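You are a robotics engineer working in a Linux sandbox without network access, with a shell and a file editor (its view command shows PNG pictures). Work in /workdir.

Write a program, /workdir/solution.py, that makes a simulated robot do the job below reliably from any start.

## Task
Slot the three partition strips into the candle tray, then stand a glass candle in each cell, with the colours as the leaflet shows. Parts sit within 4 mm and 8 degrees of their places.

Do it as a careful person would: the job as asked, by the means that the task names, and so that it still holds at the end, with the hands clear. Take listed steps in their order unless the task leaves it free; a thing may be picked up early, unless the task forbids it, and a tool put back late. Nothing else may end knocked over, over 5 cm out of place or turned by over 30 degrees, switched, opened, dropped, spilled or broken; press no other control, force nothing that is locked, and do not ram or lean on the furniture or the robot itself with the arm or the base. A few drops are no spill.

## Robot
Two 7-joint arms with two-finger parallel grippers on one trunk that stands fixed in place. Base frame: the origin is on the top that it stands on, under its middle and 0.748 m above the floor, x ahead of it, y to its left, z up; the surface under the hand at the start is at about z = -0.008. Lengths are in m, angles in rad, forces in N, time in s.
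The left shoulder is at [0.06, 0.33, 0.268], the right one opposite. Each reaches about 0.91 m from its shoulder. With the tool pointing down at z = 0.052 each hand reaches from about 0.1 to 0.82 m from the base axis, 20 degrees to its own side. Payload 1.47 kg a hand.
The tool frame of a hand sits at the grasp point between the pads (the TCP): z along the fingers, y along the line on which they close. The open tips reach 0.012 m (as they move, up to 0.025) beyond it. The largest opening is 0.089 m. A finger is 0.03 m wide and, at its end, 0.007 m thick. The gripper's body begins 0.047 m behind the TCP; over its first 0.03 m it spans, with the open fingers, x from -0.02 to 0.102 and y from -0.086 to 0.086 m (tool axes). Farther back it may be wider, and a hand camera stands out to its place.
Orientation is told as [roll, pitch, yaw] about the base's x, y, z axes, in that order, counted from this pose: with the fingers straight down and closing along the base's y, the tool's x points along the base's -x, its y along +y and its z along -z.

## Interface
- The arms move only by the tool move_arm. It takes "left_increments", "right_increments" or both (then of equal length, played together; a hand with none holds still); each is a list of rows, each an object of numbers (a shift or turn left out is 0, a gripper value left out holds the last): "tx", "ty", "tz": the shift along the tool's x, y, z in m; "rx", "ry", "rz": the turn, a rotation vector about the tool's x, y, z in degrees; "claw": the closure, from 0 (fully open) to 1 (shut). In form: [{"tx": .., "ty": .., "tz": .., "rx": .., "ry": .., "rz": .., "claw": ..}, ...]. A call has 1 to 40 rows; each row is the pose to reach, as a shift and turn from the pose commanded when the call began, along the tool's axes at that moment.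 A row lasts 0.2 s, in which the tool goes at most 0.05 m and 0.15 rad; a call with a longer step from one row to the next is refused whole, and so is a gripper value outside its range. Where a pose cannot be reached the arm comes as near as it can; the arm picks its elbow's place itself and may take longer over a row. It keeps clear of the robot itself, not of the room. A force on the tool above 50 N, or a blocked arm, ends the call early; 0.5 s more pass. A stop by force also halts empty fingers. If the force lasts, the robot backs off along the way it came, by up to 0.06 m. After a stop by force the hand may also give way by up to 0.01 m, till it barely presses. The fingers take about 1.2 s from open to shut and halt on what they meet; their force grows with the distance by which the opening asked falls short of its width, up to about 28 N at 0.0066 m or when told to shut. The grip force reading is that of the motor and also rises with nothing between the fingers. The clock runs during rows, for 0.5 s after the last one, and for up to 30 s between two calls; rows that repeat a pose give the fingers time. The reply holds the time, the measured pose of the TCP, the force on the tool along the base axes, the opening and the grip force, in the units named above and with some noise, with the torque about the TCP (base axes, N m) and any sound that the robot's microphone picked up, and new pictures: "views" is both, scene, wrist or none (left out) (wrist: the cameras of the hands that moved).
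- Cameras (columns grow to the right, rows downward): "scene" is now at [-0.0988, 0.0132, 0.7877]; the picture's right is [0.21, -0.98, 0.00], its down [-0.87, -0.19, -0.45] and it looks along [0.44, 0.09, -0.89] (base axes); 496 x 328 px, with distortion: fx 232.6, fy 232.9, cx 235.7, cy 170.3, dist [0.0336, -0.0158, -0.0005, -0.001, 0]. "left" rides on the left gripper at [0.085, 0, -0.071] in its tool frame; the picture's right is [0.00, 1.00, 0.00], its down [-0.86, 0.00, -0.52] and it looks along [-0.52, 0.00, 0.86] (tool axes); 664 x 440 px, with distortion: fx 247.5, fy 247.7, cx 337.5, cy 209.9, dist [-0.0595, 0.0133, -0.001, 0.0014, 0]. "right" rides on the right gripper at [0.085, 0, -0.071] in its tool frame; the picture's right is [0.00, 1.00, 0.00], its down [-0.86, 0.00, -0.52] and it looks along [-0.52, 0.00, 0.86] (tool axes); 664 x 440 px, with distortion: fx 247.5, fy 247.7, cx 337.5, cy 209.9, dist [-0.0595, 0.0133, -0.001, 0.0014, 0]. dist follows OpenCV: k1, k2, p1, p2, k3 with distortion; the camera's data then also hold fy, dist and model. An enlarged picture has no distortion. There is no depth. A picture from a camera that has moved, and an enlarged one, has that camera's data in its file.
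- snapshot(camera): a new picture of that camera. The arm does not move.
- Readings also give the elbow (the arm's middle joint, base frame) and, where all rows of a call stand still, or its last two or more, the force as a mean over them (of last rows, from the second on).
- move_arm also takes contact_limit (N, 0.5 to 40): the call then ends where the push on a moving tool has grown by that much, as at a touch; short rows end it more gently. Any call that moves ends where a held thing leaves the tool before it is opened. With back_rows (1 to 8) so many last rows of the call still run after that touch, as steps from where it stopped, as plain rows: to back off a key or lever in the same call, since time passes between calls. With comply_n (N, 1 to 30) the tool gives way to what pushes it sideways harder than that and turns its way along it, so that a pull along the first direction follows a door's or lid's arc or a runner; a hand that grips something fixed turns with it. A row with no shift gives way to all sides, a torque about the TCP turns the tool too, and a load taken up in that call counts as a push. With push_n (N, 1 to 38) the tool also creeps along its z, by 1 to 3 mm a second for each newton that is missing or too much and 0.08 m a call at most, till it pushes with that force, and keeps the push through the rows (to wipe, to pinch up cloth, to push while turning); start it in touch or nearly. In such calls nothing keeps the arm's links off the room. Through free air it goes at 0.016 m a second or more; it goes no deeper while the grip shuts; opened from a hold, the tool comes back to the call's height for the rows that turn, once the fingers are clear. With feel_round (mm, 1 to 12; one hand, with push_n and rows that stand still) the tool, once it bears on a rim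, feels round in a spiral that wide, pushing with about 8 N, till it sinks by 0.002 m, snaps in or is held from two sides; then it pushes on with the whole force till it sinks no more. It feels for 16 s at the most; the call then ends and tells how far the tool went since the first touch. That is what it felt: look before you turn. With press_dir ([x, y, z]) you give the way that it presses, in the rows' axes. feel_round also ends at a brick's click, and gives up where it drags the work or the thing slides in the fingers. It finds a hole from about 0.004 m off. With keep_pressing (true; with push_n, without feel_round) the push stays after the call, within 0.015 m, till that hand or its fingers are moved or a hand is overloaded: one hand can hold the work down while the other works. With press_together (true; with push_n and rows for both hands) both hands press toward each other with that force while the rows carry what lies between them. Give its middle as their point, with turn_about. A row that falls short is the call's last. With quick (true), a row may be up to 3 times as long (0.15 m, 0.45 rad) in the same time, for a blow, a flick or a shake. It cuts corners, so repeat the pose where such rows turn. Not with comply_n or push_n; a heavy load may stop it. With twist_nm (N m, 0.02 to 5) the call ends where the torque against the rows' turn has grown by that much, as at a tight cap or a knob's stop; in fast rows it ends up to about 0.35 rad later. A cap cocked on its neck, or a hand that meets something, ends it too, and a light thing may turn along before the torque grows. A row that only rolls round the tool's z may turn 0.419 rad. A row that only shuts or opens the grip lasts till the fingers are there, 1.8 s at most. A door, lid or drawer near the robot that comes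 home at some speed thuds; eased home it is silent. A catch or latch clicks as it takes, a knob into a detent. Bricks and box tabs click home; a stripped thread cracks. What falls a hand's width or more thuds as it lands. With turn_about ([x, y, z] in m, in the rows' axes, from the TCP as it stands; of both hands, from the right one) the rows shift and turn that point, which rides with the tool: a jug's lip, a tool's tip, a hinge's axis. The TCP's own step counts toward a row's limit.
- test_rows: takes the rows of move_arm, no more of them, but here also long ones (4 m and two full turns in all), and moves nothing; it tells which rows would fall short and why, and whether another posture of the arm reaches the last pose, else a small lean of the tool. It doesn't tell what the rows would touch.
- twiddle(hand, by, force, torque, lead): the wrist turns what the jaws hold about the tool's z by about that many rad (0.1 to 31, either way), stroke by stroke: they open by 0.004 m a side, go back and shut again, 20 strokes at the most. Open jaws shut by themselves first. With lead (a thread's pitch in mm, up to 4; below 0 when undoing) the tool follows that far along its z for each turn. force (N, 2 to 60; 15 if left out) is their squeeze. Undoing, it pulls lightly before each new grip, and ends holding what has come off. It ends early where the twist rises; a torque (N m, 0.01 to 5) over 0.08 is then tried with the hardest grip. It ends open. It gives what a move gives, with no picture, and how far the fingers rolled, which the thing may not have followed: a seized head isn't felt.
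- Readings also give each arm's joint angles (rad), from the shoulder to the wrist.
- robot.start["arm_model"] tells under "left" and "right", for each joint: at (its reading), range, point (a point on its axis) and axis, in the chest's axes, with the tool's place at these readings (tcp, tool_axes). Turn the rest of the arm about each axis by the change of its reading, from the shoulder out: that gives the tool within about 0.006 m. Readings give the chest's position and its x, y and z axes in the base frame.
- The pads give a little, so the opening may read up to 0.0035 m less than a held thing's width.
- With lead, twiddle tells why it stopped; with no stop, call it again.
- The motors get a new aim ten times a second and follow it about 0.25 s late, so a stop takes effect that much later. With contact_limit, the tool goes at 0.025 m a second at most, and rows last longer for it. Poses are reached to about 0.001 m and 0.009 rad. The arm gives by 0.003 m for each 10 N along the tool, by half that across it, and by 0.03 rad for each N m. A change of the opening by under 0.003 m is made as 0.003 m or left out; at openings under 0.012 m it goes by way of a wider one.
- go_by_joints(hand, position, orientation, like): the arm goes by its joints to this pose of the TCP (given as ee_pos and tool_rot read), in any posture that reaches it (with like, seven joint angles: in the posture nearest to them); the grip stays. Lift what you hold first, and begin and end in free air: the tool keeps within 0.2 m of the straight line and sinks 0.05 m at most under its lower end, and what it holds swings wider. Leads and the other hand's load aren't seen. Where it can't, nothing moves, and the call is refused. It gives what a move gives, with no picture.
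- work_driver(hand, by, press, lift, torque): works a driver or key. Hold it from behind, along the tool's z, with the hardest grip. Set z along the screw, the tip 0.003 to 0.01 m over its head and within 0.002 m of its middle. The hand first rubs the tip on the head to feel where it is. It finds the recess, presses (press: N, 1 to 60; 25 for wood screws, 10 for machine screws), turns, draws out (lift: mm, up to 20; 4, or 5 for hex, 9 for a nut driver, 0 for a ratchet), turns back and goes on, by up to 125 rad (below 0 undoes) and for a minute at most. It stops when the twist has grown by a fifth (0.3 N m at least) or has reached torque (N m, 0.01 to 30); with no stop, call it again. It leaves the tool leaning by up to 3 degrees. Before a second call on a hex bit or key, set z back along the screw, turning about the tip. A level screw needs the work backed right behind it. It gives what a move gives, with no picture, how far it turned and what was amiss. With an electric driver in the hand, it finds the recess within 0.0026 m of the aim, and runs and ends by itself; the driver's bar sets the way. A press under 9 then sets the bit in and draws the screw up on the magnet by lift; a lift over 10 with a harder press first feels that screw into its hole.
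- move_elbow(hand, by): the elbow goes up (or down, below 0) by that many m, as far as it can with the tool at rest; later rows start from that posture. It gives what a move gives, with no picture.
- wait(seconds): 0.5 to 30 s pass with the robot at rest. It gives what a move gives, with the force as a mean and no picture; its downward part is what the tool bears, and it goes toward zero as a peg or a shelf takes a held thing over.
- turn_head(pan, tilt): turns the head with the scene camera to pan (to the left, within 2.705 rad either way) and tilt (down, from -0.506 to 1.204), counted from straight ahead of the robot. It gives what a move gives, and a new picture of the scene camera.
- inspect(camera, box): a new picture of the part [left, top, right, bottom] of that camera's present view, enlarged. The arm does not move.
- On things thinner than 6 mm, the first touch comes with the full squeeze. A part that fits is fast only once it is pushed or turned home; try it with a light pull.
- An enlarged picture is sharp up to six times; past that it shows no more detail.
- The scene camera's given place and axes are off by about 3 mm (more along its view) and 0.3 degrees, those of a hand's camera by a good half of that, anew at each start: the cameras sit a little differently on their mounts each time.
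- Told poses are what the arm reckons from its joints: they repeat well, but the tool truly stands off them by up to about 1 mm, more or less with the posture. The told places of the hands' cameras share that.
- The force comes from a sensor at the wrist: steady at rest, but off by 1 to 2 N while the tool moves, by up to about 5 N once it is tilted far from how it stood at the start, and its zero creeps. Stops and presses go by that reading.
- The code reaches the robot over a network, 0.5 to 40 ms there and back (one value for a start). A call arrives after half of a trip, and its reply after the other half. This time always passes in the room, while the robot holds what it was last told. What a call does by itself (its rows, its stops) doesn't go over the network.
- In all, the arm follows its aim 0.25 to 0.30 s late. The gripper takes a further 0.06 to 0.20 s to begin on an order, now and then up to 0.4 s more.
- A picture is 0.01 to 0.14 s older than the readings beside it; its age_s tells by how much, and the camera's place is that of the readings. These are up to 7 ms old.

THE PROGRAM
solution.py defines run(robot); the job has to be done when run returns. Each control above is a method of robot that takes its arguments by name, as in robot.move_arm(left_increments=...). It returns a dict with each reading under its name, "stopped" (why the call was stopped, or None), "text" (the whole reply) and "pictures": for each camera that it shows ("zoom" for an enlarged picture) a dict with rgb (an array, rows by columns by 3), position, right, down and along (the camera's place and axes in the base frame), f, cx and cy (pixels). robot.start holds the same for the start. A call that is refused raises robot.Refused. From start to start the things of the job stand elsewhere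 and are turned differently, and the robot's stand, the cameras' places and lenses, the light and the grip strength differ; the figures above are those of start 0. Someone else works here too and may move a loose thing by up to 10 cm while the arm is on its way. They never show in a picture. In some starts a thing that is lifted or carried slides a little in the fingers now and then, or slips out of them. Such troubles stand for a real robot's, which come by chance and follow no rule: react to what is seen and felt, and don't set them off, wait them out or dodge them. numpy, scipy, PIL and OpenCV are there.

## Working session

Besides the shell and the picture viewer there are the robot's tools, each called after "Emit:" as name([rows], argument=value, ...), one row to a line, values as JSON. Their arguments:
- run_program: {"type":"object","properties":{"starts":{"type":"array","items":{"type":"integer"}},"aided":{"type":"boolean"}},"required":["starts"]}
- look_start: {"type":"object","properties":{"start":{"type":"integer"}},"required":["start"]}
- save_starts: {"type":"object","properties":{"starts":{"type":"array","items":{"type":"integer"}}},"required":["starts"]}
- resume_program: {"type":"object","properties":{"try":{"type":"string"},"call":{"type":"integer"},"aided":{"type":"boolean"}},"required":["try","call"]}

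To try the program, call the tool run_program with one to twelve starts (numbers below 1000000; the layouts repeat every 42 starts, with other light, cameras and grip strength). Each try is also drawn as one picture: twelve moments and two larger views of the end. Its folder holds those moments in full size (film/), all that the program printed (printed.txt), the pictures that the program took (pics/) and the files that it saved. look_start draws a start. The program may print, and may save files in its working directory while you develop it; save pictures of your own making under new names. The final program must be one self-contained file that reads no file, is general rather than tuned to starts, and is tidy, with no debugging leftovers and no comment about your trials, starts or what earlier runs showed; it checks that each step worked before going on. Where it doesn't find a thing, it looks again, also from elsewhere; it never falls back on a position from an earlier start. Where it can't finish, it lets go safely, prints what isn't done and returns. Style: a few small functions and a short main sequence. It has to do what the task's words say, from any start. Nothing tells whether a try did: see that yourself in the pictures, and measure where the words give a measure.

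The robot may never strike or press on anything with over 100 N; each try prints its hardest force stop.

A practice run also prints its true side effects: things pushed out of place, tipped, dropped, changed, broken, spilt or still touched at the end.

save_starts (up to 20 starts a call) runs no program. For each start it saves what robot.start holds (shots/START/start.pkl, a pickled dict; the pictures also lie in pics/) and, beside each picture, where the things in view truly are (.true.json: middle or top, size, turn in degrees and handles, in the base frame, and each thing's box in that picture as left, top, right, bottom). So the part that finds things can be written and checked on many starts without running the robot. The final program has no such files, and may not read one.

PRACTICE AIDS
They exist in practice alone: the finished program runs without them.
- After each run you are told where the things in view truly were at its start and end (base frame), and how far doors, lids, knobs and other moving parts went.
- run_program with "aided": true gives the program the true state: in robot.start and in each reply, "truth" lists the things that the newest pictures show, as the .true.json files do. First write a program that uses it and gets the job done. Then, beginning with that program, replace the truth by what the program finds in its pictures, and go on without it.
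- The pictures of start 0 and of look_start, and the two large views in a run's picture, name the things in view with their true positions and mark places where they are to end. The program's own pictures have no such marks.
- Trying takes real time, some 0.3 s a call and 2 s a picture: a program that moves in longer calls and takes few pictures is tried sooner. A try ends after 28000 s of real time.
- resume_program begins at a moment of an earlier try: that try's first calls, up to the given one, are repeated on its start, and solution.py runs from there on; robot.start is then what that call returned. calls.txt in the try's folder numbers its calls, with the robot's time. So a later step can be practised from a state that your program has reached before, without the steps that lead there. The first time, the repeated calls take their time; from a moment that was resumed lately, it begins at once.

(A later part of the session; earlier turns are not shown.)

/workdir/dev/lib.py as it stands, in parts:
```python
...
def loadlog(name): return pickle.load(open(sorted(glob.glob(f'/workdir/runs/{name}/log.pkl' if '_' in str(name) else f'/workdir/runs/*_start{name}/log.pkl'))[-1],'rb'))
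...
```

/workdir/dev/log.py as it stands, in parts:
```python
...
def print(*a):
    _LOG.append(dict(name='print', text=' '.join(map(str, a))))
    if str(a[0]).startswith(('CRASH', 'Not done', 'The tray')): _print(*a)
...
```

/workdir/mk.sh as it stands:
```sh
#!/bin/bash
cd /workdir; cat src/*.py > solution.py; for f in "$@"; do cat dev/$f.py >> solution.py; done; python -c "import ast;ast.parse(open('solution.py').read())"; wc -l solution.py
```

View /workdir/runs/025_start30/film.png

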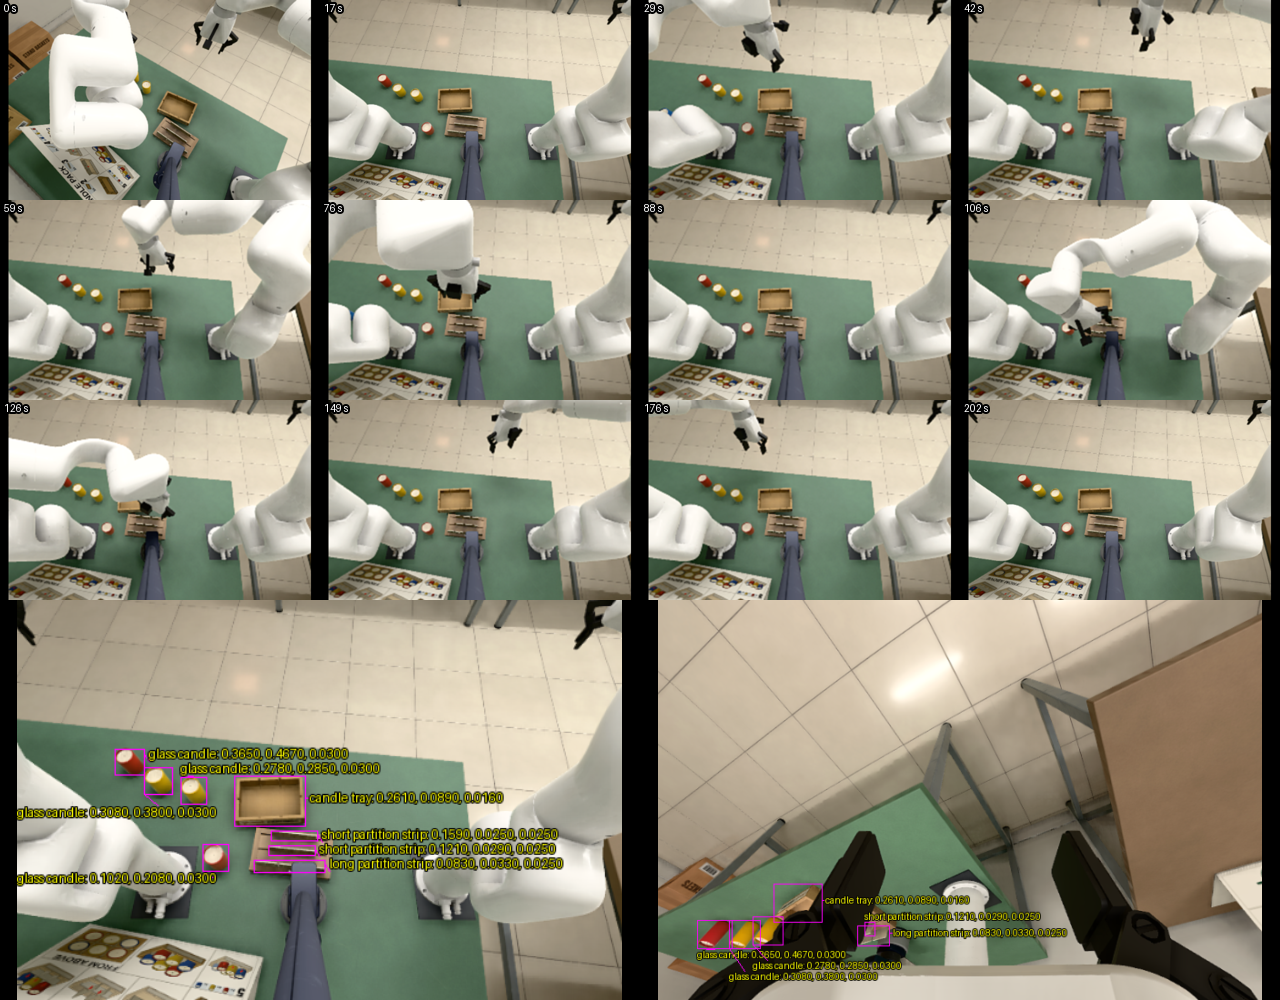

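```bash
cd /workdir; ls runs/025_start30 runs/025_start30/pics | head -60; cut -c1-260 runs/025_start30/calls.txt | sed -n 1,150p
```

```text
runs/025_start30:
calls.txt
film
film.png
pics
printed.txt
solution.py

runs/025_start30/pics:
000_left.json
000_left.png
000_right.json
000_right.png
000_scene.json
000_scene.png
002_left.json
002_left.png
004_right.json
004_right.png
016_scene.json
016_scene.png
017_scene.json
017_scene.png
018_zoom.json
018_zoom.png
025_left.json
025_left.png
028_left.json
028_left.png
029_left.json
029_left.png
035_scene.json
035_scene.png
042_right.json
042_right.png
047_right.json
047_right.png
153_left.json
153_left.png
1 1.7 s move_arm
2 1.7 s snapshot
3 3.3 s move_arm
4 3.3 s snapshot
5 4.7 s go_by_joints
6 6.1 s go_by_joints
7 7.4 s go_by_joints
8 8.8 s go_by_joints
9 10.1 s go_by_joints
10 11.6 s go_by_joints
11 13.0 s go_by_joints
12 14.4 s go_by_joints
13 15.8 s go_by_joints
14 17.2 s turn_head
15 17.2 s snapshot
16 18.4 s inspect
17 20.0 s go_by_joints
18 21.3 s go_by_joints
19 22.7 s go_by_joints
20 24.2 s go_by_joints
21 24.2 s test_rows
22 24.2 s snapshot
23 28.5 s move_arm
24 28.5 s snapshot
25 29.6 s snapshot
26 32.0 s go_by_joints
27 33.5 s go_by_joints
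28 34.9 s go_by_joints
29 37.0 s go_by_joints
30 37.0 s snapshot
31 39.2 s go_by_joints
32 40.6 s go_by_joints
33 42.1 s go_by_joints
34 43.5 s go_by_joints
35 43.5 s test_rows
36 43.5 s snapshot
37 46.2 s go_by_joints
38 48.2 s go_by_joints
39 48.2 s test_rows
40 48.2 s snapshot
41 50.1 s go_by_joints
42 50.1 s test_rows
43 51.7 s go_by_joints
44 53.3 s go_by_joints
45 54.8 s go_by_joints
46 56.3 s go_by_joints
47 56.3 s test_rows
48 57.8 s go_by_joints
49 59.3 s go_by_joints
50 60.8 s go_by_joints
51 62.8 s go_by_joints
52 64.2 s go_by_joints
53 65.5 s go_by_joints
54 67.7 s go_by_joints
55 69.9 s go_by_joints
56 71.2 s go_by_joints
57 73.3 s go_by_joints
58 73.3 s test_rows
59 74.9 s go_by_joints
60 76.5 s go_by_joints
61 78.0 s go_by_joints
62 79.6 s go_by_joints
63 79.6 s test_rows
64 81.1 s go_by_joints
65 82.7 s go_by_joints
66 84.1 s go_by_joints
67 86.1 s go_by_joints
68 88.2 s go_by_joints
69 89.7 s go_by_joints
70 91.2 s go_by_joints
71 93.3 s go_by_joints
72 94.7 s go_by_joints
73 96.1 s go_by_joints
74 97.5 s go_by_joints
75 97.5 s test_rows
76 99.6 s go_by_joints
77 101.6 s go_by_joints
78 103.6 s go_by_joints
79 105.6 s go_by_joints
80 107.6 s go_by_joints
81 107.6 s test_rows
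82 109.3 s go_by_joints
83 111.6 s go_by_joints
84 113.0 s go_by_joints
85 114.4 s go_by_joints
86 115.8 s go_by_joints
87 117.2 s go_by_joints
88 118.8 s go_by_joints
89 120.9 s go_by_joints
90 122.3 s go_by_joints
91 123.7 s go_by_joints
92 123.7 s test_rows
93 124.6 s go_by_joints
94 126.4 s go_by_joints
95 128.3 s go_by_joints
96 130.1 s go_by_joints
97 131.3 s go_by_joints
98 131.3 s test_rows
99 133.7 s go_by_joints
100 135.3 s go_by_joints
101 136.8 s go_by_joints
102 136.8 s test_rows
103 138.3 s go_by_joints
104 139.6 s go_by_joints
105 141.0 s go_by_joints
106 142.4 s go_by_joints
107 143.7 s go_by_joints
108 145.0 s go_by_joints
109 146.6 s go_by_joints
110 148.8 s go_by_joints
111 150.2 s go_by_joints
112 152.3 s go_by_joints
113 152.3 s test_rows
114 153.9 s go_by_joints
115 155.7 s go_by_joints
116 157.2 s go_by_joints
117 158.7 s go_by_joints
118 158.7 s test_rows
119 160.2 s go_by_joints
120 161.8 s go_by_joints
121 163.5 s go_by_joints
122 165.1 s go_by_joints
123 166.7 s go_by_joints
124 168.8 s go_by_joints
125 170.2 s go_by_joints
126 171.7 s go_by_joints
127 171.7 s test_rows
128 171.7 s snapshot
129 174.3 s go_by_joints
130 175.9 s go_by_joints
131 178.0 s go_by_joints
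132 180.2 s go_by_joints
133 182.5 s go_by_joints
134 184.0 s go_by_joints
135 185.4 s go_by_joints
136 186.9 s go_by_joints
137 188.4 s go_by_joints
138 188.4 s test_rows
139 190.0 s go_by_joints
140 191.5 s go_by_joints
141 193.0 s go_by_joints
142 194.5 s go_by_joints
143 194.5 s test_rows
144 196.0 s go_by_joints
145 197.5 s go_by_joints
146 198.9 s go_by_joints
147 201.1 s go_by_joints
148 202.4 s go_by_joints
```

```bash
cd /workdir; cat dev/log.py; cat dev/lib.py; cat dev/sh.py; cat dev/tr.py; cat dev/t27.py
```

```text
# ---- development wrapper: records all calls
import pickle, time, traceback, sys
_run, _LOG, _W = run, [], []
_init = Worker.__init__
def _new_init(self, robot):
    _init(self, robot); _W.append(self)
Worker.__init__ = _new_init
_print = print
def print(*a):
    _LOG.append(dict(name='print', text=' '.join(map(str, a))))
    if str(a[0]).startswith(('CRASH', 'Not done', 'The tray')): _print(*a)
class _Spy:
    def __init__(self, robot): self._r = robot; self.start = robot.start; self.Refused = robot.Refused; self.n = 0
    def __getattr__(self, name):
        def call(**k):
            st = [f.name for f in traceback.extract_stack()[:-1]]; st = [s for s in st[len(st) - st[::-1].index('run'):] if s not in ('persist', '<genexpr>', 'pack')]
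            sc = _W[0].scene; th = lambda t: t and (t.kind, t.top.copy(), float(t.yaw), float(t.scale)); self.n += 1
            e = dict(name=name, n=self.n, stack=st, args={a: (b if 'incr' not in a else b[-1:]) for a, b in k.items()}, cpu=time.process_time(), fix=dict(_W[0].fix), table=sc.table, scale=sc.scale,
                     belief=[th(t) for t in [sc.tray, sc.rack, sc.leaflet, *sc.loose] if t], packed=[(s.kind, s.holder, s.x, s.y, s.turn) for s in sc.packed], grip=_W[0].grip and (_W[0].grip.hand, _W[0].grip.tilt, _W[0].grip.offset), part=th(_W[0].part))
            _LOG.append(e)
            try: r = getattr(self._r, name)(**k)
            except self.Refused as x: e['refused'] = str(x); raise
            e['reply'] = r; return r
        return call
def run(robot):
    _LOG.append(dict(name='start', n=0, stack=[], args={}, reply=robot.start, cpu=time.process_time())); t0 = time.time()
    try: _run(_Spy(robot))
    except Exception as x: print('CRASH', repr(x), [(f.name, f.lineno) for f in traceback.extract_tb(x.__traceback__)][-4:])
    finally:
        pickle.dump(_LOG, open('log.pkl', 'wb')); _print('colours', _W[0].scene.colours and ''.join(c[0] for c in _W[0].scene.colours), 'table %.4f scale %.4f real %.0f cpu %.0f' % (_W[0].scene.table, _W[0].scene.scale, time.time() - t0, time.process_time()))
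import sys,time; sys.path.insert(0,'/workdir/dev')
from common import *
for f in sorted(glob.glob('/workdir/src/*.py')): exec(compile(open(f).read(),f,'exec'))
np.set_printoptions(precision=2,suppress=True,linewidth=200)
RUNS={0:'008_start0',**{s:f'009_start{s}' for s in (1,3,7,8,12,15,16,18)},**{s:f'010_start{s}' for s in (5,14,20,23,29)}}
def tool(r): h=r['hand']; return np.array(r['now'][h+'_ee_pos']),Rotation.from_euler('xyz',r['now'][h+'_tool_rot']).as_matrix()@DOWN
def loadrec(s):
    rec=pickle.load(open(f'/workdir/runs/{RUNS[s]}/rec.pkl','rb'))
    fix={h:camera_fix([(r['pic'],*tool(r)) for r in rec if r['hand']==h and r['tag'] in('start','survey','cal')][:2]) for h in SIDE}; fix['scene']=np.zeros(6)
    return rec,fix
NAMES={'candle tray':'tray','long partition strip':'long','short partition strip':'short','glass candle':'red','leaflet':'leaflet'}
def tthings(T,sc):
    return [Thing(NAMES[t['name']],np.array([*t['centre'][:2],t['centre'][2]+t['size'][2]/2]),np.radians(t['yaw']),sc if t['name']!='leaflet' else t['size'][0]/.42) for t in T if t['name'] in NAMES]
def tscale(rec): t=[t for r in rec for t in r['truth'] if t['name']=='candle tray'][0]; return (t['size'][0]+t['size'][1])/(.1807+.1254),t['centre'][2]-t['size'][2]/2
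def draw(v,things,k=1,label=''):
    im=v.rgb[:,:,::-1].copy(); im[v.hidden>0]=im[v.hidden>0]//2+np.array([60,0,60],np.uint8); im=cv2.resize(im,None,fx=k,fy=k,interpolation=cv2.INTER_CUBIC)
    for t in things:
        P=panel_points(t,CELLS) if t.kind=='leaflet' else t.at(outline(t,v.place)[0])
        c={'red':(0,0,255),'yellow':(0,255,255),'blue':(255,0,0)}.get(t.kind,(255,0,255))
        for p in v.project(P): cv2.circle(im,(int((p[0]+.5)*k),int((p[1]+.5)*k)),1 if k>1 else 0,c,-1)
    cv2.putText(im,label,(5,15),0,0.5,(0,0,255),1); return im
def mkview(r,fix):
    v=View(r['pic'],fix[r['hand']])
    return v if r['hand']=='scene' else v.without(hand_bodies(*tool(r),r['now'][r['hand']+'_gripper_width']))
def loadlog(name): return pickle.load(open(sorted(glob.glob(f'/workdir/runs/{name}/log.pkl' if '_' in str(name) else f'/workdir/runs/*_start{name}/log.pkl'))[-1],'rb'))
def lpose(now,h): return np.array(now[h+'_ee_pos']),Rotation.from_euler('xyz',now[h+'_tool_rot']).as_matrix()@DOWN
def lviews(L):
    """yield (entry, view, now) for each snapshot"""
    now=L[0]['reply']
    for e in L:
        r=e.get('reply')
        if r and 'left_ee_pos' in r: now=r
        if e['name']=='snapshot' and (c:=e['args']['camera']) in e['fix']:
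            v=View(r['pictures'][c],e['fix'][c])
            if c in SIDE:
                load=[Grip(*e['grip']).held(Thing(*e['part']),*lpose(now,c)).corners()] if e['grip'] and e['grip'][0]==c else []
                v=v.without(hand_bodies(*lpose(now,c),now[c+'_gripper_width'])+load)
            yield e,v,now
def lscene(e):
    sc=Scene(); sc.table,sc.scale,sc.sized=e['table'],e['scale'],True
    for b in e['belief']:
        t=Thing(*b)
        if t.kind in('tray','rack','leaflet'): setattr(sc,t.kind,t)
        else: sc.loose.append(t); sc.spread=max(sc.spread,abs(t.top[0]-MIDLINE)+(0.025 if t.kind=='fallen' else 0.08))
    sc.packed=[Seat(*p) for p in e['packed']]; return sc
def ltrue(L):
    T=[t for e in L if 'reply' in e for t in e['reply'].get('truth',[])]
    tr=[t for t in T if t['name']=='candle tray'][0]; ls=[t for t in T if t['name'].startswith('long')][0]
    return (tr['size'][0]+tr['size'][1]+ls['size'][0])/(.1807+.1254+.171),np.mean([tr['foot_top_z'][0],tr['centre'][2]-tr['size'][0]*.0383/.1807/2,tr['foot_top_z'][1]-tr['size'][0]*.0383/.1807])
exec(open('dev/lib.py').read())
# usage: run:call ... ; shows the last snapshot at or before the call with belief
ims=[]
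for a in sys.argv[1:]:
    s,n=a.split(':'); L=loadlog(s); e,v,now=[x for x in lviews(L) if x[0]['n']<=int(n)][-1]; S=lscene(e); c=e['args']['camera']
    print(a,e['n'],'/'.join(e['stack']),c,c in SIDE and (np.array(now[c+'_ee_pos']).round(3).tolist(),np.degrees(now[c+'_tool_rot']).round().tolist()),[(t.kind,t.top[:2].round(3).tolist(),round(np.degrees(t.yaw)),round(float(track(t,v).score),2)) for t in S.loose if t.kind not in COLOURS])
    ims.append(draw(v,[t for t in S.loose+[S.tray] if t],1,a))
grid(ims,2 if len(ims)<5 else 3,'view/a.png')
exec(open('dev/lib.py').read())
# usage: run a b : per call tool pose and the true strip/candle nearest the tool, tray shift
L=loadlog(sys.argv[1]); a,b=map(int,sys.argv[2:4]); now=L[0]['reply']; T0=None
for e in L:
    r=e.get('reply')
    if r and 'left_ee_pos' in r: now=r
    if not a<=e.get('n',-1)<=b: continue
    h='left' if 'left' in str(e['args']) else 'right'; p,R=lpose(now,h); out=''
    T=[t for t in (r or {}).get('truth',[]) if 'strip' in t['name'] or 'glass' in t['name']]
    if T and e['name']=='snapshot':
        t=min(T,key=lambda t:norm(t['centre']-p)); out='%s %s tilt %s'%(t['name'][:5],((t['centre']-p)@R*1000).round(1),t['tilt'])
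        out+=''.join(' tray %s %s'%(t['centre'][:2],t['yaw']) for t in r['truth'] if t['name']=='candle tray')
    print(e['n'],now['clock'],'/'.join(e['stack'][-3:]),h[0],(p*1000).round(1),np.degrees(now[h+'_tool_rot']).round(),np.array(now[h+'_contact_force']).round(1),now[h+'_gripper_width'],out,'REF' if 'refused' in e else (r.get('stopped') or '')[25:60])
exec(open('dev/lib.py').read())
from multiprocessing import Pool
def one(s):
    L=loadlog(s); E=[e for e in L if 'belief' in e]
    S=lscene([e for e in E if 'pick' in e['stack']][0]); S.loose=S.parts(*COLOURS)
    for e in E:
        if len(e['packed'])<3: S.note([Thing(*b) for b in e['belief'] if b[0] in STRIPS])
    seats=[Seat("long", "tray", 0, 0), Seat("short", "tray", -0.5, 0, np.pi / 2), Seat("short", "tray", 0.5, 0, np.pi / 2)]+[Seat(k,'tray',*c) for k,c in zip(['yellow','red','blue','yellow','blue','red'],CELLS)]
    out=[]
    for seat in seats:
        if not S.parts(seat.kind): out.append('?'); continue
        cost,grip,part=cheapest((*plan_transfer(S,p,seat.place(S.tray)),p) for p in S.parts(seat.kind))
        if not grip:
            p=plan_room(S,part); out.append('ROOM' if p else 'STUCK')
            if p:
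                S.forget(p[1]); S.note([p[2]]); cost,grip,part=cheapest((*plan_transfer(S,p,seat.place(S.tray)),p) for p in S.parts(seat.kind))
        out.append('%s%.0f%s'%(grip.hand[0],cost,'(%g)'%grip.tilt if grip.tilt else '') if grip else 'FAIL'); S.forget(part); S.packed.append(seat)
    return s,' '.join(out),round(S.spread,2)
with Pool(2) as p:
    for r in p.map(one,list(map(int,sys.argv[1:])) or range(30),1): print(*r)
```

View /workdir/runs/025_start37/film.png

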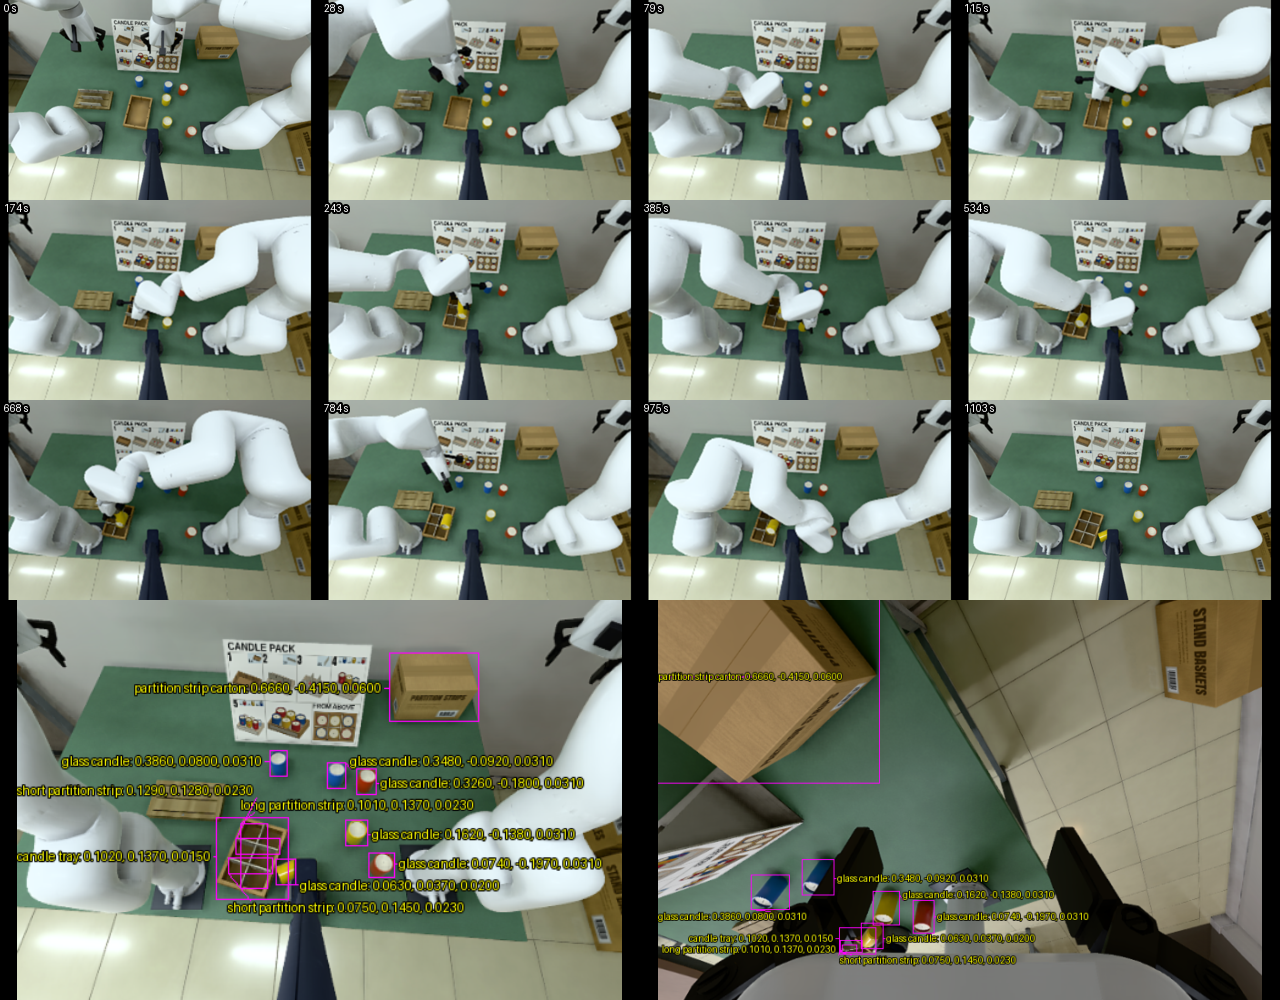

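View /workdir/runs/025_start40/film.png

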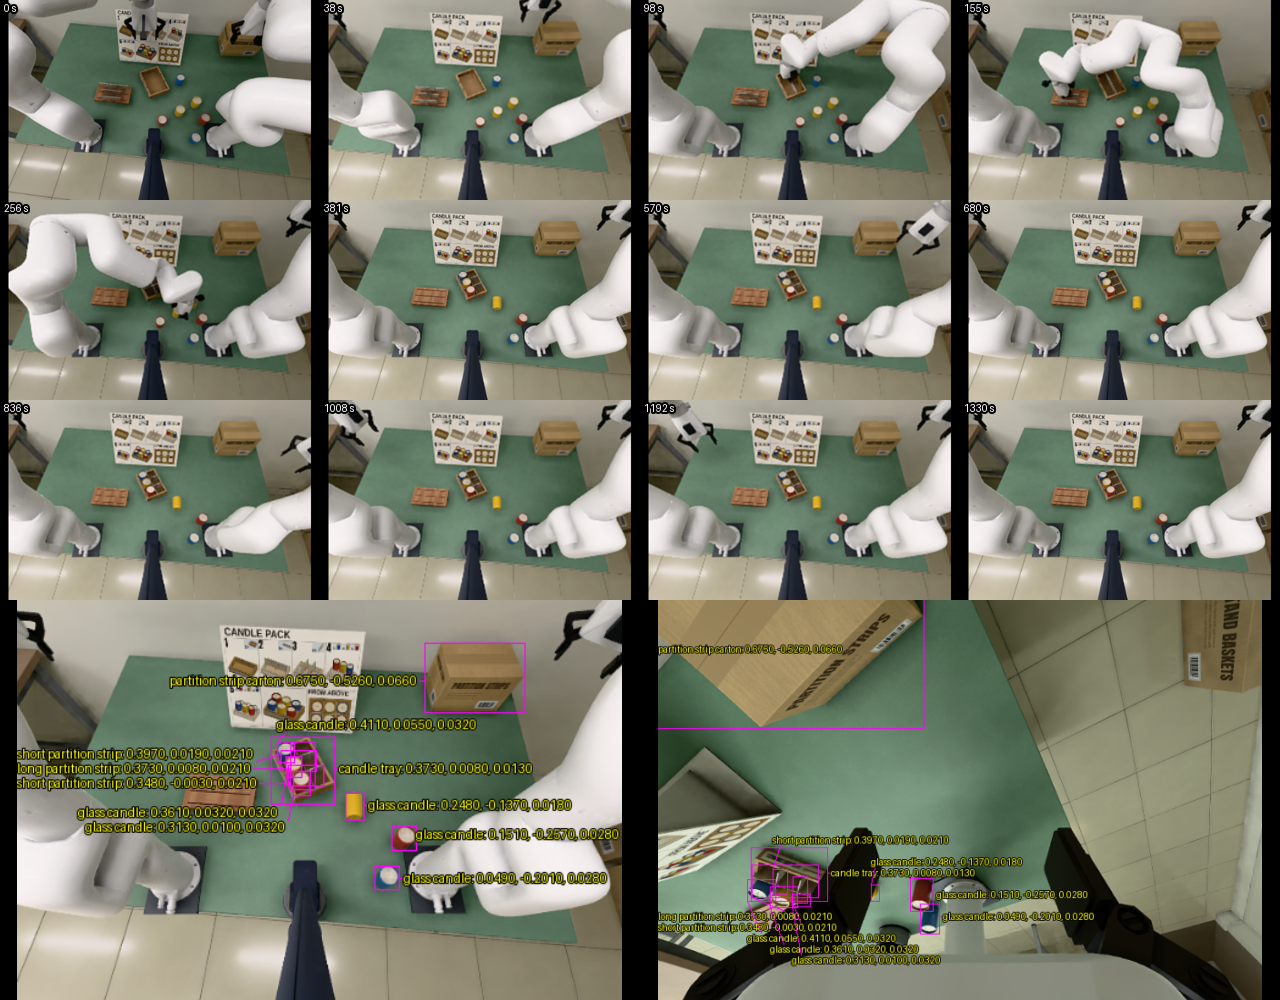

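```bash
cd /workdir; cp solution.py /tmp/v025.py; mkdir -p bak; cp -r src bak/src025; ./mk.sh log; cat dev/common.py; cat dev/rep.py; cat dev/x2.py
```

```text
1382 solution.py
import pickle,json,numpy as np,cv2,sys,glob,os
sys.path.insert(0,'/workdir/dev')
from grid import grid
def load(s): return pickle.load(open(f'/workdir/shots/{s}/start.pkl','rb'))
def truth(s):
    T={}
    for c in ['scene','left','right']:
        for t in json.load(open(f'/workdir/shots/{s}/pics/000_{c}.true.json'))['things']:
            T[(t['name'],tuple(t['centre']))]=t
    return list(T.values())
def pic(path):
    p=json.load(open(path[:-4]+'.json')); p={k:(np.array(v) if isinstance(v,list) else v) for k,v in p.items()}
    p['rgb']=cv2.imread(path)[:,:,::-1].copy(); return p
def proj(p,P):
    R=np.array([p['right'],p['down'],p['along']]); q=(np.asarray(P,float)-p['position'])@R.T
    x=q[...,0]/q[...,2]; y=q[...,1]/q[...,2]
    k1,k2,p1,p2,k3=p.get('dist',np.zeros(5)); r2=x*x+y*y; g=1+k1*r2+k2*r2*r2
    return np.stack([p['f']*(x*g+2*p1*x*y+p2*(r2+2*x*x))+p['cx'],p.get('fy',p['f'])*(y*g+p1*(r2+2*y*y)+2*p2*x*y)+p['cy']],-1)
def ray(p,uv):
    K=np.array([[p['f'],0,p['cx']],[0,p.get('fy',p['f']),p['cy']],[0,0,1.]])
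    n=cv2.undistortPoints(np.array(uv,float).reshape(-1,1,2),K,np.array(p.get('dist',np.zeros(5)),float)).reshape(-1,2)
    return np.c_[n,np.ones(len(n))]@np.array([p['right'],p['down'],p['along']])
def onz(p,uv,z):
    d=ray(p,uv); return p['position']+d*((z-p['position'][2])/d[:,2:3])
exec(open('dev/lib.py').read())
verbose='-v' in sys.argv
for s in [a for a in sys.argv[1:] if a[0]!='-']:
    L=loadlog(s); aided='truth' in L[0]['reply']; last=[e for e in L if 'table' in e][-1]
    if aided: sc,table=ltrue(L)
    else: sc,table=last['scale'],last['table']
    print('==',s,'calls',last['n'],'dscale %.2f%% dtable %.1f'%((last['scale']/sc-1)*100,(last['table']-table)*1000)); now=L[0]['reply']; prev=None; n=0; pr=[]
    for e in L:
        r=e.get('reply'); n=e.get('n',n)
        if e['name']=='print':
            if e['text'].startswith('proud'): pr.append(round(float(e['text'].split()[1])*1000,1))
            elif e['text'].startswith('caught'): pr.append('c%d'%n)
            elif 'not in the fingers' not in e['text'] and 'is packed' not in e['text']: print('  ',n,'>>',e['text'][:200].replace('Trying again: ',''))
            continue
        if r and 'left_ee_pos' in r: now=r
        st='/'.join(e['stack'][:3])
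        if e['stack'][-3:]==['lower','shift','line'] and e['args'][list(e['args'])[0]][0]['tz']>0: pr.append('c%d'%n)
        if 'refused' in e and (verbose or e['stack'].count('hop')!=1): print('  ',n,st,'REFUSED',e['refused'][:21])
        if e['name']=='test_rows' and 'fall short' in r['text']: print('  ',n,st,'SHORT',r['text'][-60:])
        if r and r.get('stopped') and e['name'] in('move_arm','go_by_joints') and not('as was asked' in r['stopped'] and e['stack'][-2] in('lower','press_home')): print('  ',n,len(e['packed']),st,'STOP',('SLIP' if 'left the tool' in r['stopped'] else r['stopped'][:100]),*[now[h+'_ee_pos'] for h in SIDE if h in str(e['args'])])
        if verbose and r and n: h='left' if 'left' in str(e['args']) else 'right'; print('  ',n,now['clock'],len(e['packed']),e['name'],'/'.join(e['stack']),h[0],now[h+'_ee_pos'],now[h+'_contact_force'],now[h+'_gripper_width'])
        if aided and e['name']=='snapshot' and e['grip'] and e['grip'][0]==e['args']['camera']:
            g=Grip(*e['grip']); H=g.held(Thing(*e['part']),*lpose(now,g.hand)); c=H.top-UP*H.size[2]/2
            t=min(r['truth'],key=lambda t:norm(t['centre']-c)); d=(t['centre']-c)@rz(H.yaw)*1000
            if (norm(d[:2])>1.7 or abs(d[2])>2.2 or t['tilt']) and (prev is None or norm(d-prev)>1.3): print('  ',n,'held',H.kind,'tilt',g.tilt,d.round(1),t['tilt'])
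            prev=d
    if aided:
        T=[e['reply']['truth'] for e in L if 'reply' in e and e['name']=='snapshot'][-1]
    pr and print('   caught',*pr)

# ---- dev: let candles fall over once to practise the recovery
_pick, _dropped = pick, set()
def pick(worker, grip, part):
    _pick(worker, grip, part)
    k = len(worker.scene.packed)
    if k in (3, 4, 5) and k not in _dropped and part.kind in COLOURS:
        _dropped.add(k); rng = np.random.default_rng(int(abs(part.top[0]) * 1e6)); h = grip.hand; tcp, axes = worker.aim[h]
        worker.line(h, tcp - 0.05 * UP, Rotation.from_rotvec(rz(rng.uniform(0, 6.3))[0] * 0.35).as_matrix() @ axes)
        worker.jaws(h, 0.07); worker.jaws(h, 0.0); print('DEV dropped', part.kind, part.top.round(3))
        check_hold(worker)
```

Emit:
run_program(starts=[30,37,40], aided=true)

```text
start 30: the program ran to its end; ended at 200 s after 147 calls; force stops 0; side effects: none; picture: runs/026_start30/film.png
truly, at the start (base frame, m): candle tray middle [0.261, 0.089, 0.016], turned -87.0 degrees; long partition strip middle [0.083, 0.033, 0.025], turned 84.0 degrees; short partition strip middle [0.159, 0.025, 0.025], turned 84.0 degrees; short partition strip middle [0.121, 0.029, 0.025], turned 84.0 degrees; glass candle middle [0.365, 0.467, 0.03], turned 140.0 degrees; glass candle middle [0.278, 0.285, 0.03], turned -36.0 degrees; glass candle middle [0.171, 0.602, 0.03], turned -133.0 degrees; glass candle middle [0.147, 0.445, 0.03], turned -98.0 degrees; glass candle middle [0.308, 0.38, 0.03], turned -156.0 degrees; glass candle middle [0.102, 0.208, 0.03], turned -77.0 degrees
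truly, at the end (base frame, m): candle tray middle [0.261, 0.089, 0.016], turned -87.0 degrees; long partition strip middle [0.083, 0.033, 0.025], turned 84.0 degrees; short partition strip middle [0.159, 0.025, 0.025], turned 84.0 degrees; short partition strip middle [0.121, 0.029, 0.025], turned 84.0 degrees; glass candle middle [0.365, 0.467, 0.03], turned 140.0 degrees; glass candle middle [0.278, 0.285, 0.03], turned -36.0 degrees; glass candle middle [0.171, 0.602, 0.03], turned -133.0 degrees; glass candle middle [0.147, 0.445, 0.03], turned -98.0 degrees; glass candle middle [0.308, 0.38, 0.03], turned -156.0 degrees; glass candle middle [0.102, 0.208, 0.03], turned -77.0 degrees
Not done: long strip at (0, 0), short strip at (-0.5, 0), short strip at (0.5, 0), yellow candle at (0, 0.5), red candle at (-1, 0.5), blue candle at (1, 0.5), yellow candle at (0, -0.5), blue candle at (-1, -0.5), red candle at (1, -0.5)
colours yrbybr table -0.0034 scale 0.9606 real 161 cpu 8

start 37: the program ran to its end; ended at 391 s after 250 calls; force stops 0; side effects: none; picture: runs/026_start37/film.png
truly, at the start (base frame, m): candle tray middle [0.191, 0.08, 0.015], turned 170.0 degrees; long partition strip middle [0.316, 0.344, 0.025], turned -94.0 degrees; short partition strip middle [0.234, 0.35, 0.025], turned -94.0 degrees; short partition strip middle [0.275, 0.347, 0.025], turned -94.0 degrees; glass candle middle [0.074, -0.197, 0.031], turned 5.0 degrees; glass candle middle [0.26, -0.078, 0.031], turned 109.0 degrees; glass candle middle [0.386, 0.08, 0.031], turned 153.0 degrees; glass candle middle [0.348, -0.092, 0.031], turned 6.0 degrees; glass candle middle [0.124, -0.077, 0.031], turned -130.0 degrees; glass candle middle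 [0.326, -0.18, 0.031], turned -99.0 degrees; leaflet middle [0.577, 0.025, 0.123], turned -93.0 degrees
truly, at the end (base frame, m): candle tray middle [0.192, 0.08, 0.015], turned 170.0 degrees; long partition strip middle [0.193, 0.08, 0.023], turned 170.0 degrees; short partition strip middle [0.22, 0.075, 0.023], turned -100.0 degrees; short partition strip middle [0.164, 0.085, 0.023], turned -100.0 degrees; glass candle middle [0.141, 0.117, 0.035], turned -96.0 degrees; glass candle middle [0.187, 0.054, 0.035], turned 128.0 degrees; glass candle middle [0.253, 0.098, 0.035], turned 143.0 degrees; glass candle middle [0.131, 0.063, 0.035], turned 116.0 degrees; glass candle middle [0.198, 0.108, 0.035], turned 175.0 degrees; glass candle middle [0.243, 0.042, 0.035], turned -124.0 degrees; partition strip carton middle [0.666, -0.415, 0.06], turned -90.0 degrees
The tray is packed.
colours yrbybr table -0.0045 scale 1.0255 real 394 cpu 20

start 40: the program ran to its end; ended at 555 s after 354 calls; force stops 0; side effects: none; picture: runs/026_start40/film.png
truly, at the start (base frame, m): candle tray middle [0.378, 0.01, 0.013], turned -156.0 degrees; long partition strip middle [0.334, 0.238, 0.023], turned -95.0 degrees; short partition strip middle [0.256, 0.244, 0.023], turned -95.0 degrees; short partition strip middle [0.295, 0.241, 0.023], turned -95.0 degrees; glass candle middle [0.151, -0.257, 0.028], turned 111.0 degrees; glass candle middle [0.191, -0.133, 0.028], turned 108.0 degrees; glass candle middle [0.049, -0.201, 0.028], turned -101.0 degrees; glass candle middle [0.386, -0.141, 0.028], turned -112.0 degrees; glass candle middle [0.245, -0.222, 0.028], turned 145.0 degrees; glass candle middle [0.133, -0.039, 0.028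], turned 58.0 degrees; leaflet middle [0.617, 0.037, 0.118], turned -94.0 degrees; partition strip carton middle [0.675, -0.526, 0.066], turned -91.0 degrees
truly, at the end (base frame, m): candle tray middle [0.378, 0.01, 0.013], turned -156.0 degrees; long partition strip middle [0.379, 0.01, 0.021], turned -156.0 degrees; short partition strip middle [0.403, 0.021, 0.021], turned -66.0 degrees; short partition strip middle [0.354, -0.001, 0.021], turned -66.0 degrees; glass candle middle [0.439, 0.008, 0.032], turned -134.0 degrees; glass candle middle [0.368, 0.033, 0.032], turned 163.0 degrees; glass candle middle [0.34, -0.037, 0.032], turned 36.0 degrees; glass candle middle [0.416, 0.057, 0.032], turned -163.0 degrees; glass candle middle [0.389, -0.015, 0.032], turned 173.0 degrees; glass candle middle [0.319, 0.012, 0.032], turned 97.0 degrees; partition strip carton middle [0.675, -0.526, 0.066], turned -91.0 degrees
The tray is packed.
colours yrbybr table -0.0052 scale 0.9717 real 561 cpu 26
```

```bash
cd /workdir; awk '$2>165 && $2<300' runs/025_start37/calls.txt | awk '{printf "%s:%s:%s  ",$1,$2,$4}'; echo; ls runs/025_start37/pics | grep png | tr '\n' ' '; echo; cat runs/025_start37/pics/002_left.json | head -c 600; echo; ls runs/025_start40/pics | grep png | tr '\n' ' '; python dev/rep.py 026_start30 | cut -c1-200; cat dev/grid.py
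```

```text
109:165.3:move_arm  110:165.3:snapshot  111:173.9:move_arm  112:178.1:move_arm  113:179.6:move_arm  114:181.5:move_arm  115:183.5:move_arm  116:183.5:snapshot  117:185.9:move_arm  118:187.2:move_arm  119:192.1:move_arm  120:193.7:move_arm  121:195.7:go_by_joints  122:195.7:test_rows  123:197.7:move_arm  124:197.7:snapshot  125:199.5:move_arm  126:199.6:snapshot  127:200.9:move_arm  128:203.3:move_arm  129:205.2:move_arm  130:207.6:move_arm  131:209.1:go_by_joints  132:210.9:move_arm  133:212.3:move_arm  134:212.3:snapshot  135:214.3:go_by_joints  136:214.3:test_rows  137:214.4:snapshot  138:216.5:go_by_joints  139:218.0:go_by_joints  140:219.5:go_by_joints  141:221.7:go_by_joints  142:223.0:go_by_joints  143:225.4:go_by_joints  144:226.8:go_by_joints  145:229.0:go_by_joints  146:229.1:test_rows  147:229.1:snapshot  148:231.4:move_arm  149:231.4:snapshot  150:232.6:move_arm  151:235.0:move_arm  152:236.9:move_arm  153:239.2:move_arm  154:240.5:go_by_joints  155:240.5:test_rows  156:240.6:snapshot  157:242.8:move_arm  158:242.9:snapshot  159:244.1:move_arm  160:245.0:move_arm  161:246.2:move_arm  162:247.1:move_arm  163:248.2:move_arm  164:249.2:move_arm  165:250.2:move_arm  166:251.1:move_arm  167:252.2:move_arm  168:253.1:move_arm  169:254.2:move_arm  170:255.1:move_arm  171:256.2:move_arm  172:257.2:move_arm  173:258.3:move_arm  174:259.2:move_arm  175:260.4:move_arm  176:261.4:move_arm  177:262.4:move_arm  178:263.3:move_arm  179:264.4:move_arm  180:265.3:move_arm  181:266.4:move_arm  182:267.3:move_arm  183:268.4:move_arm  184:269.3:move_arm  185:270.4:move_arm  186:271.4:move_arm  187:273.4:go_by_joints  188:273.4:test_rows  189:282.8:move_arm  190:290.1:move_arm  191:291.4:move_arm  192:293.6:move_arm  193:295.0:move_arm  194:295.0:snapshot  195:297.9:go_by_joints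  196:299.6:go_by_joints  
000_left.png 000_right.png 000_scene.png 002_left.png 004_right.png 015_scene.png 016_scene.png 017_zoom.png 024_left.png 027_left.png 028_left.png 033_left.png 037_left.png 040_left.png 050_left.png 052_left.png 061_left.png 072_left.png 086_right.png 089_right.png 099_right.png 101_right.png 109_right.png 119_right.png 122_right.png 131_right.png 133_right.png 141_right.png 150_right.png 152_right.png 161_right.png 164_right.png 176_left.png 178_left.png 185_left.png 188_left.png 227_left.png 238_right.png 248_left.png 250_left.png 257_left.png 259_left.png 298_left.png 301_left.png 304_left.png 306_left.png 314_left.png 316_left.png 354_left.png 357_left.png 360_left.png 362_left.png 369_left.png 371_left.png 376_left.png 381_left.png 383_left.png 391_left.png 399_left.png 401_left.png 413_left.png 417_left.png 429_right.png 440_left.png 442_left.png 459_left.png 470_right.png 472_right.png 480_right.png 482_right.png 519_right.png 522_right.png 525_right.png 527_right.png 535_right.png 537_right.png 540_right.png 542_right.png 580_right.png 591_left.png 601_right.png 604_right.png 608_right.png 610_right.png 618_right.png 620_right.png 625_right.png 628_right.png 630_right.png 634_right.png 636_right.png 640_right.png 642_right.png 652_right.png 655_right.png 666_left.png 669_left.png 671_left.png 686_left.png 690_left.png 694_left.png 700_left.png 702_left.png 719_left.png 729_right.png 731_right.png 739_right.png 741_right.png 803_right.png 806_right.png 809_right.png 
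{"position": [0.2926, 0.268, 0.4103], "right": [-0.0003, 1.0, -0.0016], "down": [0.855, 0.001, 0.5186], "along": [0.5186, -0.0012, -0.855], "f": 247.5, "cx": 337.5, "cy": 209.9, "fy": 247.7, "dist": [-0.0595, 0.0133, -0.001, 0.0014, 0], "model": "radial", "age_s": 0.048}
000_left.png 000_right.png 000_scene.png 002_left.png 004_right.png 017_scene.png 018_scene.png 019_zoom.png 026_right.png 029_right.png 030_right.png 037_scene.png 043_right.png 052_left.png 067_right.png 069_right.png 079_right.png 081_right.png 089_right.png 1003_left.png 1014_right.png 1025_left.png 1031_scene.png 1037_right.png 107_left.png 121_right.png 123_right.png 132_right.png 135_right.png 142_right.png 152_right.png 154_right.png 162_right.png 164_right.png 171_right.png 187_left.png 189_left.png 197_left.png 200_left.png 202_left.png 210_left.png 212_left.png 218_left.png 221_left.png 223_left.png 231_left.png 233_left.png 238_left.png 250_right.png 252_right.png 260_right.png 262_right.png 268_right.png 273_scene.png 279_right.png 284_scene.png 290_right.png 294_right.png 298_right.png 303_right.png 307_right.png 317_left.png 328_right.png 339_left.png 350_right.png 363_left.png 374_right.png 385_left.png 395_right.png 407_left.png 413_scene.png 419_right.png 429_left.png 440_right.png 450_left.png 462_right.png 474_left.png 485_right.png 496_left.png 506_right.png 518_left.png 524_scene.png 530_right.png 533_right.png 543_left.png 554_right.png 567_left.png 578_right.png 589_left.png 599_right.png 610_left.png 616_scene.png 622_right.png 626_right.png 636_left.png 647_right.png 660_left.png 671_right.png 681_left.png 692_right.png 703_left.png 709_scene.png 715_right.png 725_left.png 736_right.png 749_left.png 760_right.png 770_left.png 780_right.png 792_left.png 798_scene.png 804_right.png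 814_left.png 825_right.png 837_left.png 849_right.png 859_left.png 869_right.png 880_left.png 887_scene.png 893_right.png 898_right.png 910_left.png 921_right.png 931_left.png 942_right.png 953_left.png 959_scene.png 965_right.png 970_right.png 982_left.png 993_right.png == 026_start30 calls 147 dscale 0.28% dtable -1.1
   42 pick/approach/visit SHORT ool turned by [0.035, 0.244, -0.07] rad about the base axes)
   42 >> long strip at (0, 0) the right hand doesn't get to the long strip
   47 pick/approach/visit SHORT l turned by [-0.175, 0.175, -0.087] rad about the base axes)
   47 >> long strip at (0, 0) the right hand doesn't get to the long strip
   58 pick/approach/visit SHORT ool turned by [0.035, 0.244, -0.07] rad about the base axes)
   58 >> long strip at (0, 0) the left hand doesn't get to the long strip
   63 pick/approach/visit SHORT l turned by [-0.157, 0.192, -0.052] rad about the base axes)
   63 >> long strip at (0, 0) the left hand doesn't get to the long strip
   74 pick/approach/visit SHORT l turned by [-0.157, 0.192, -0.052] rad about the base axes)
   74 >> long strip at (0, 0) the right hand doesn't get to the long strip
   80 pick/approach/visit SHORT l turned by [-0.175, 0.157, -0.122] rad about the base axes)
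   80 >> long strip at (0, 0) the right hand doesn't get to the long strip
   92 pick/approach/visit SHORT l turned by [-0.175, 0.175, -0.087] rad about the base axes)
   92 >> long strip at (0, 0) the left hand doesn't get to the long strip
   96 pick/approach/visit SHORT  tool turned by [0.035, 0.262, 0.0] rad about the base axes)
   102 pick/approach/visit SHORT  tool turned by [0.035, 0.262, 0.0] rad about the base axes)
   102 >> long strip at (0, 0) the left hand doesn't get to the long strip
   112 pick/approach/visit SHORT  tool turned by [0.035, 0.262, 0.0] rad about the base axes)
   117 pick/approach/visit SHORT  tool turned by [0.035, 0.262, 0.0] rad about the base axes)
   117 >> long strip at (0, 0) the right hand doesn't get to the long strip
   117 >> long strip at (0, 0) no hand gets above the long strip
   137 pick/approach/visit SHORT l turned by [-0.175, 0.175, -0.087] rad about the base axes)
   137 >> long strip at (0, 0) the right hand doesn't get to the long strip
   142 pick/approach/visit SHORT ool turned by [0.035, 0.244, -0.07] rad about the base axes)
   142 >> long strip at (0, 0) the right hand doesn't get to the long strip
   147 >> Not done: long strip at (0, 0), short strip at (-0.5, 0), short strip at (0.5, 0), yellow candle at (0, 0.5), red candle at (-1, 0.5), blue candle at (1, 0.5), yellow candle at (0, -0.5), bl
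import sys,cv2,numpy as np
def grid(ims,n,out=None):
    h=max(i.shape[0] for i in ims); w=max(i.shape[1] for i in ims)
    ims=[cv2.copyMakeBorder(i,0,h-i.shape[0],0,w-i.shape[1],0) for i in ims]
    while len(ims)%n: ims.append(ims[0]*0)
    g=np.vstack([np.hstack(ims[i:i+n]) for i in range(0,len(ims),n)])
    if out: cv2.imwrite(out,g)
    return g
if __name__=='__main__':
    grid([cv2.imread(f) for f in sys.argv[3:]],int(sys.argv[2]),sys.argv[1])
```

```bash
cd /workdir; P=runs/025_start37/pics; Q=runs/025_start40/pics; python dev/grid.py view/a.png 3 $P/161_right.png $P/164_right.png $P/185_left.png $Q/273_scene.png $Q/279_right.png $Q/419_right.png; python - <<'E'
exec(open('dev/lib.py').read())
L=loadlog('026_start30'); now=L[0]['reply']
for e in L:
    r=e.get('reply')
    if r and 'left_ee_pos' in r: now=r
    if e['name']=='test_rows' and 'short' in r['text']:
        h='left' if 'left' in str(e['args']) else 'right'
        print(e['n'],h,now[h+'_ee_pos'],np.degrees(now[h+'_tool_rot']).round(),r['text'][:520] if e['n']<50 else r['text'][:150])
E
```

```text
42 right [0.0838, 0.0395, 0.1616] [  0. -14. -96.] right hand would fall short: row 6, 7 (row 6: the arm would meet the robot's body; short by 0.01 m and 0.0 rad; no clear posture reaches the last pose from here; it does with the tool turned by [0.035, 0.244, -0.07] rad about the base axes)
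47 right [0.0841, 0.045, 0.1602] [ 0. 29. 84.] right hand would fall short: row 6, 7 (row 6: the arm would meet the robot's body; short by 0.008 m and 0.0 rad; no clear posture reaches the last pose from here; it does with the tool turned by [-0.175, 0.175, -0.087] rad about the base axes)
58 left [0.0843, 0.0391, 0.1608] [  0. -14. -96.] left hand would fall short: row 6, 7 (row 6: the arm would meet the robot's body; short by 0.01 m and 0.0 rad; no clear posture reaches the last pose 
63 left [0.0838, 0.0389, 0.1609] [ 0. 14. 84.] left hand would fall short: row 6, 7 (row 6: the arm would meet the robot's body; short by 0.01 m and 0.0 rad; no clear posture reaches the last pose 
74 right [0.0838, 0.0388, 0.161] [ 0. 14. 84.] right hand would fall short: row 6, 7 (row 6: the arm would meet the robot's body; short by 0.01 m and 0.0 rad; no clear posture reaches the last pose
80 right [0.0848, 0.0485, 0.1586] [ 0. 40. 84.] right hand would fall short: row 6, 7 (row 6: the arm would meet the robot's body; short by 0.006 m and 0.0 rad; no clear posture reaches the last pos
92 left [0.084, 0.0443, 0.1603] [ 0. 29. 84.] left hand would fall short: row 6, 7 (row 6: the arm would meet the robot's body; short by 0.008 m and 0.0 rad; no clear posture reaches the last pose
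96 left [0.0828, 0.0337, 0.1611] [ 0.  0. 84.] left hand would fall short: row 6, 7 (row 6: the arm would meet the robot's body; short by 0.013 m and 0.0 rad; no clear posture reaches the last pose
102 left [0.0831, 0.0334, 0.1609] [  0.   0. -96.] left hand would fall short: row 6, 7 (row 6: the arm would meet the robot's body; short by 0.013 m and 0.0 rad; no clear posture reaches the last pose
112 right [0.0829, 0.0328, 0.1607] [  0.  -0. -96.] right hand would fall short: row 6, 7 (row 6: the arm would meet the robot's body; short by 0.011 m and 0.0 rad; no clear posture reaches the last pos
117 right [0.0833, 0.0327, 0.1604] [ 0.  0. 84.] right hand would fall short: row 6, 7 (row 6: the arm would meet the robot's body; short by 0.012 m and 0.0 rad; no clear posture reaches the last pos
137 right [0.0843, 0.0432, 0.1601] [ 0. 29. 84.] right hand would fall short: row 6, 7 (row 6: the arm would meet the robot's body; short by 0.008 m and 0.0 rad; no clear posture reaches the last pos
142 right [0.0835, 0.038, 0.1609] [ -0. -14. -96.] right hand would fall short: row 6, 7 (row 6: the arm would meet the robot's body; short by 0.01 m and 0.0 rad; no clear posture reaches the last pose
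```

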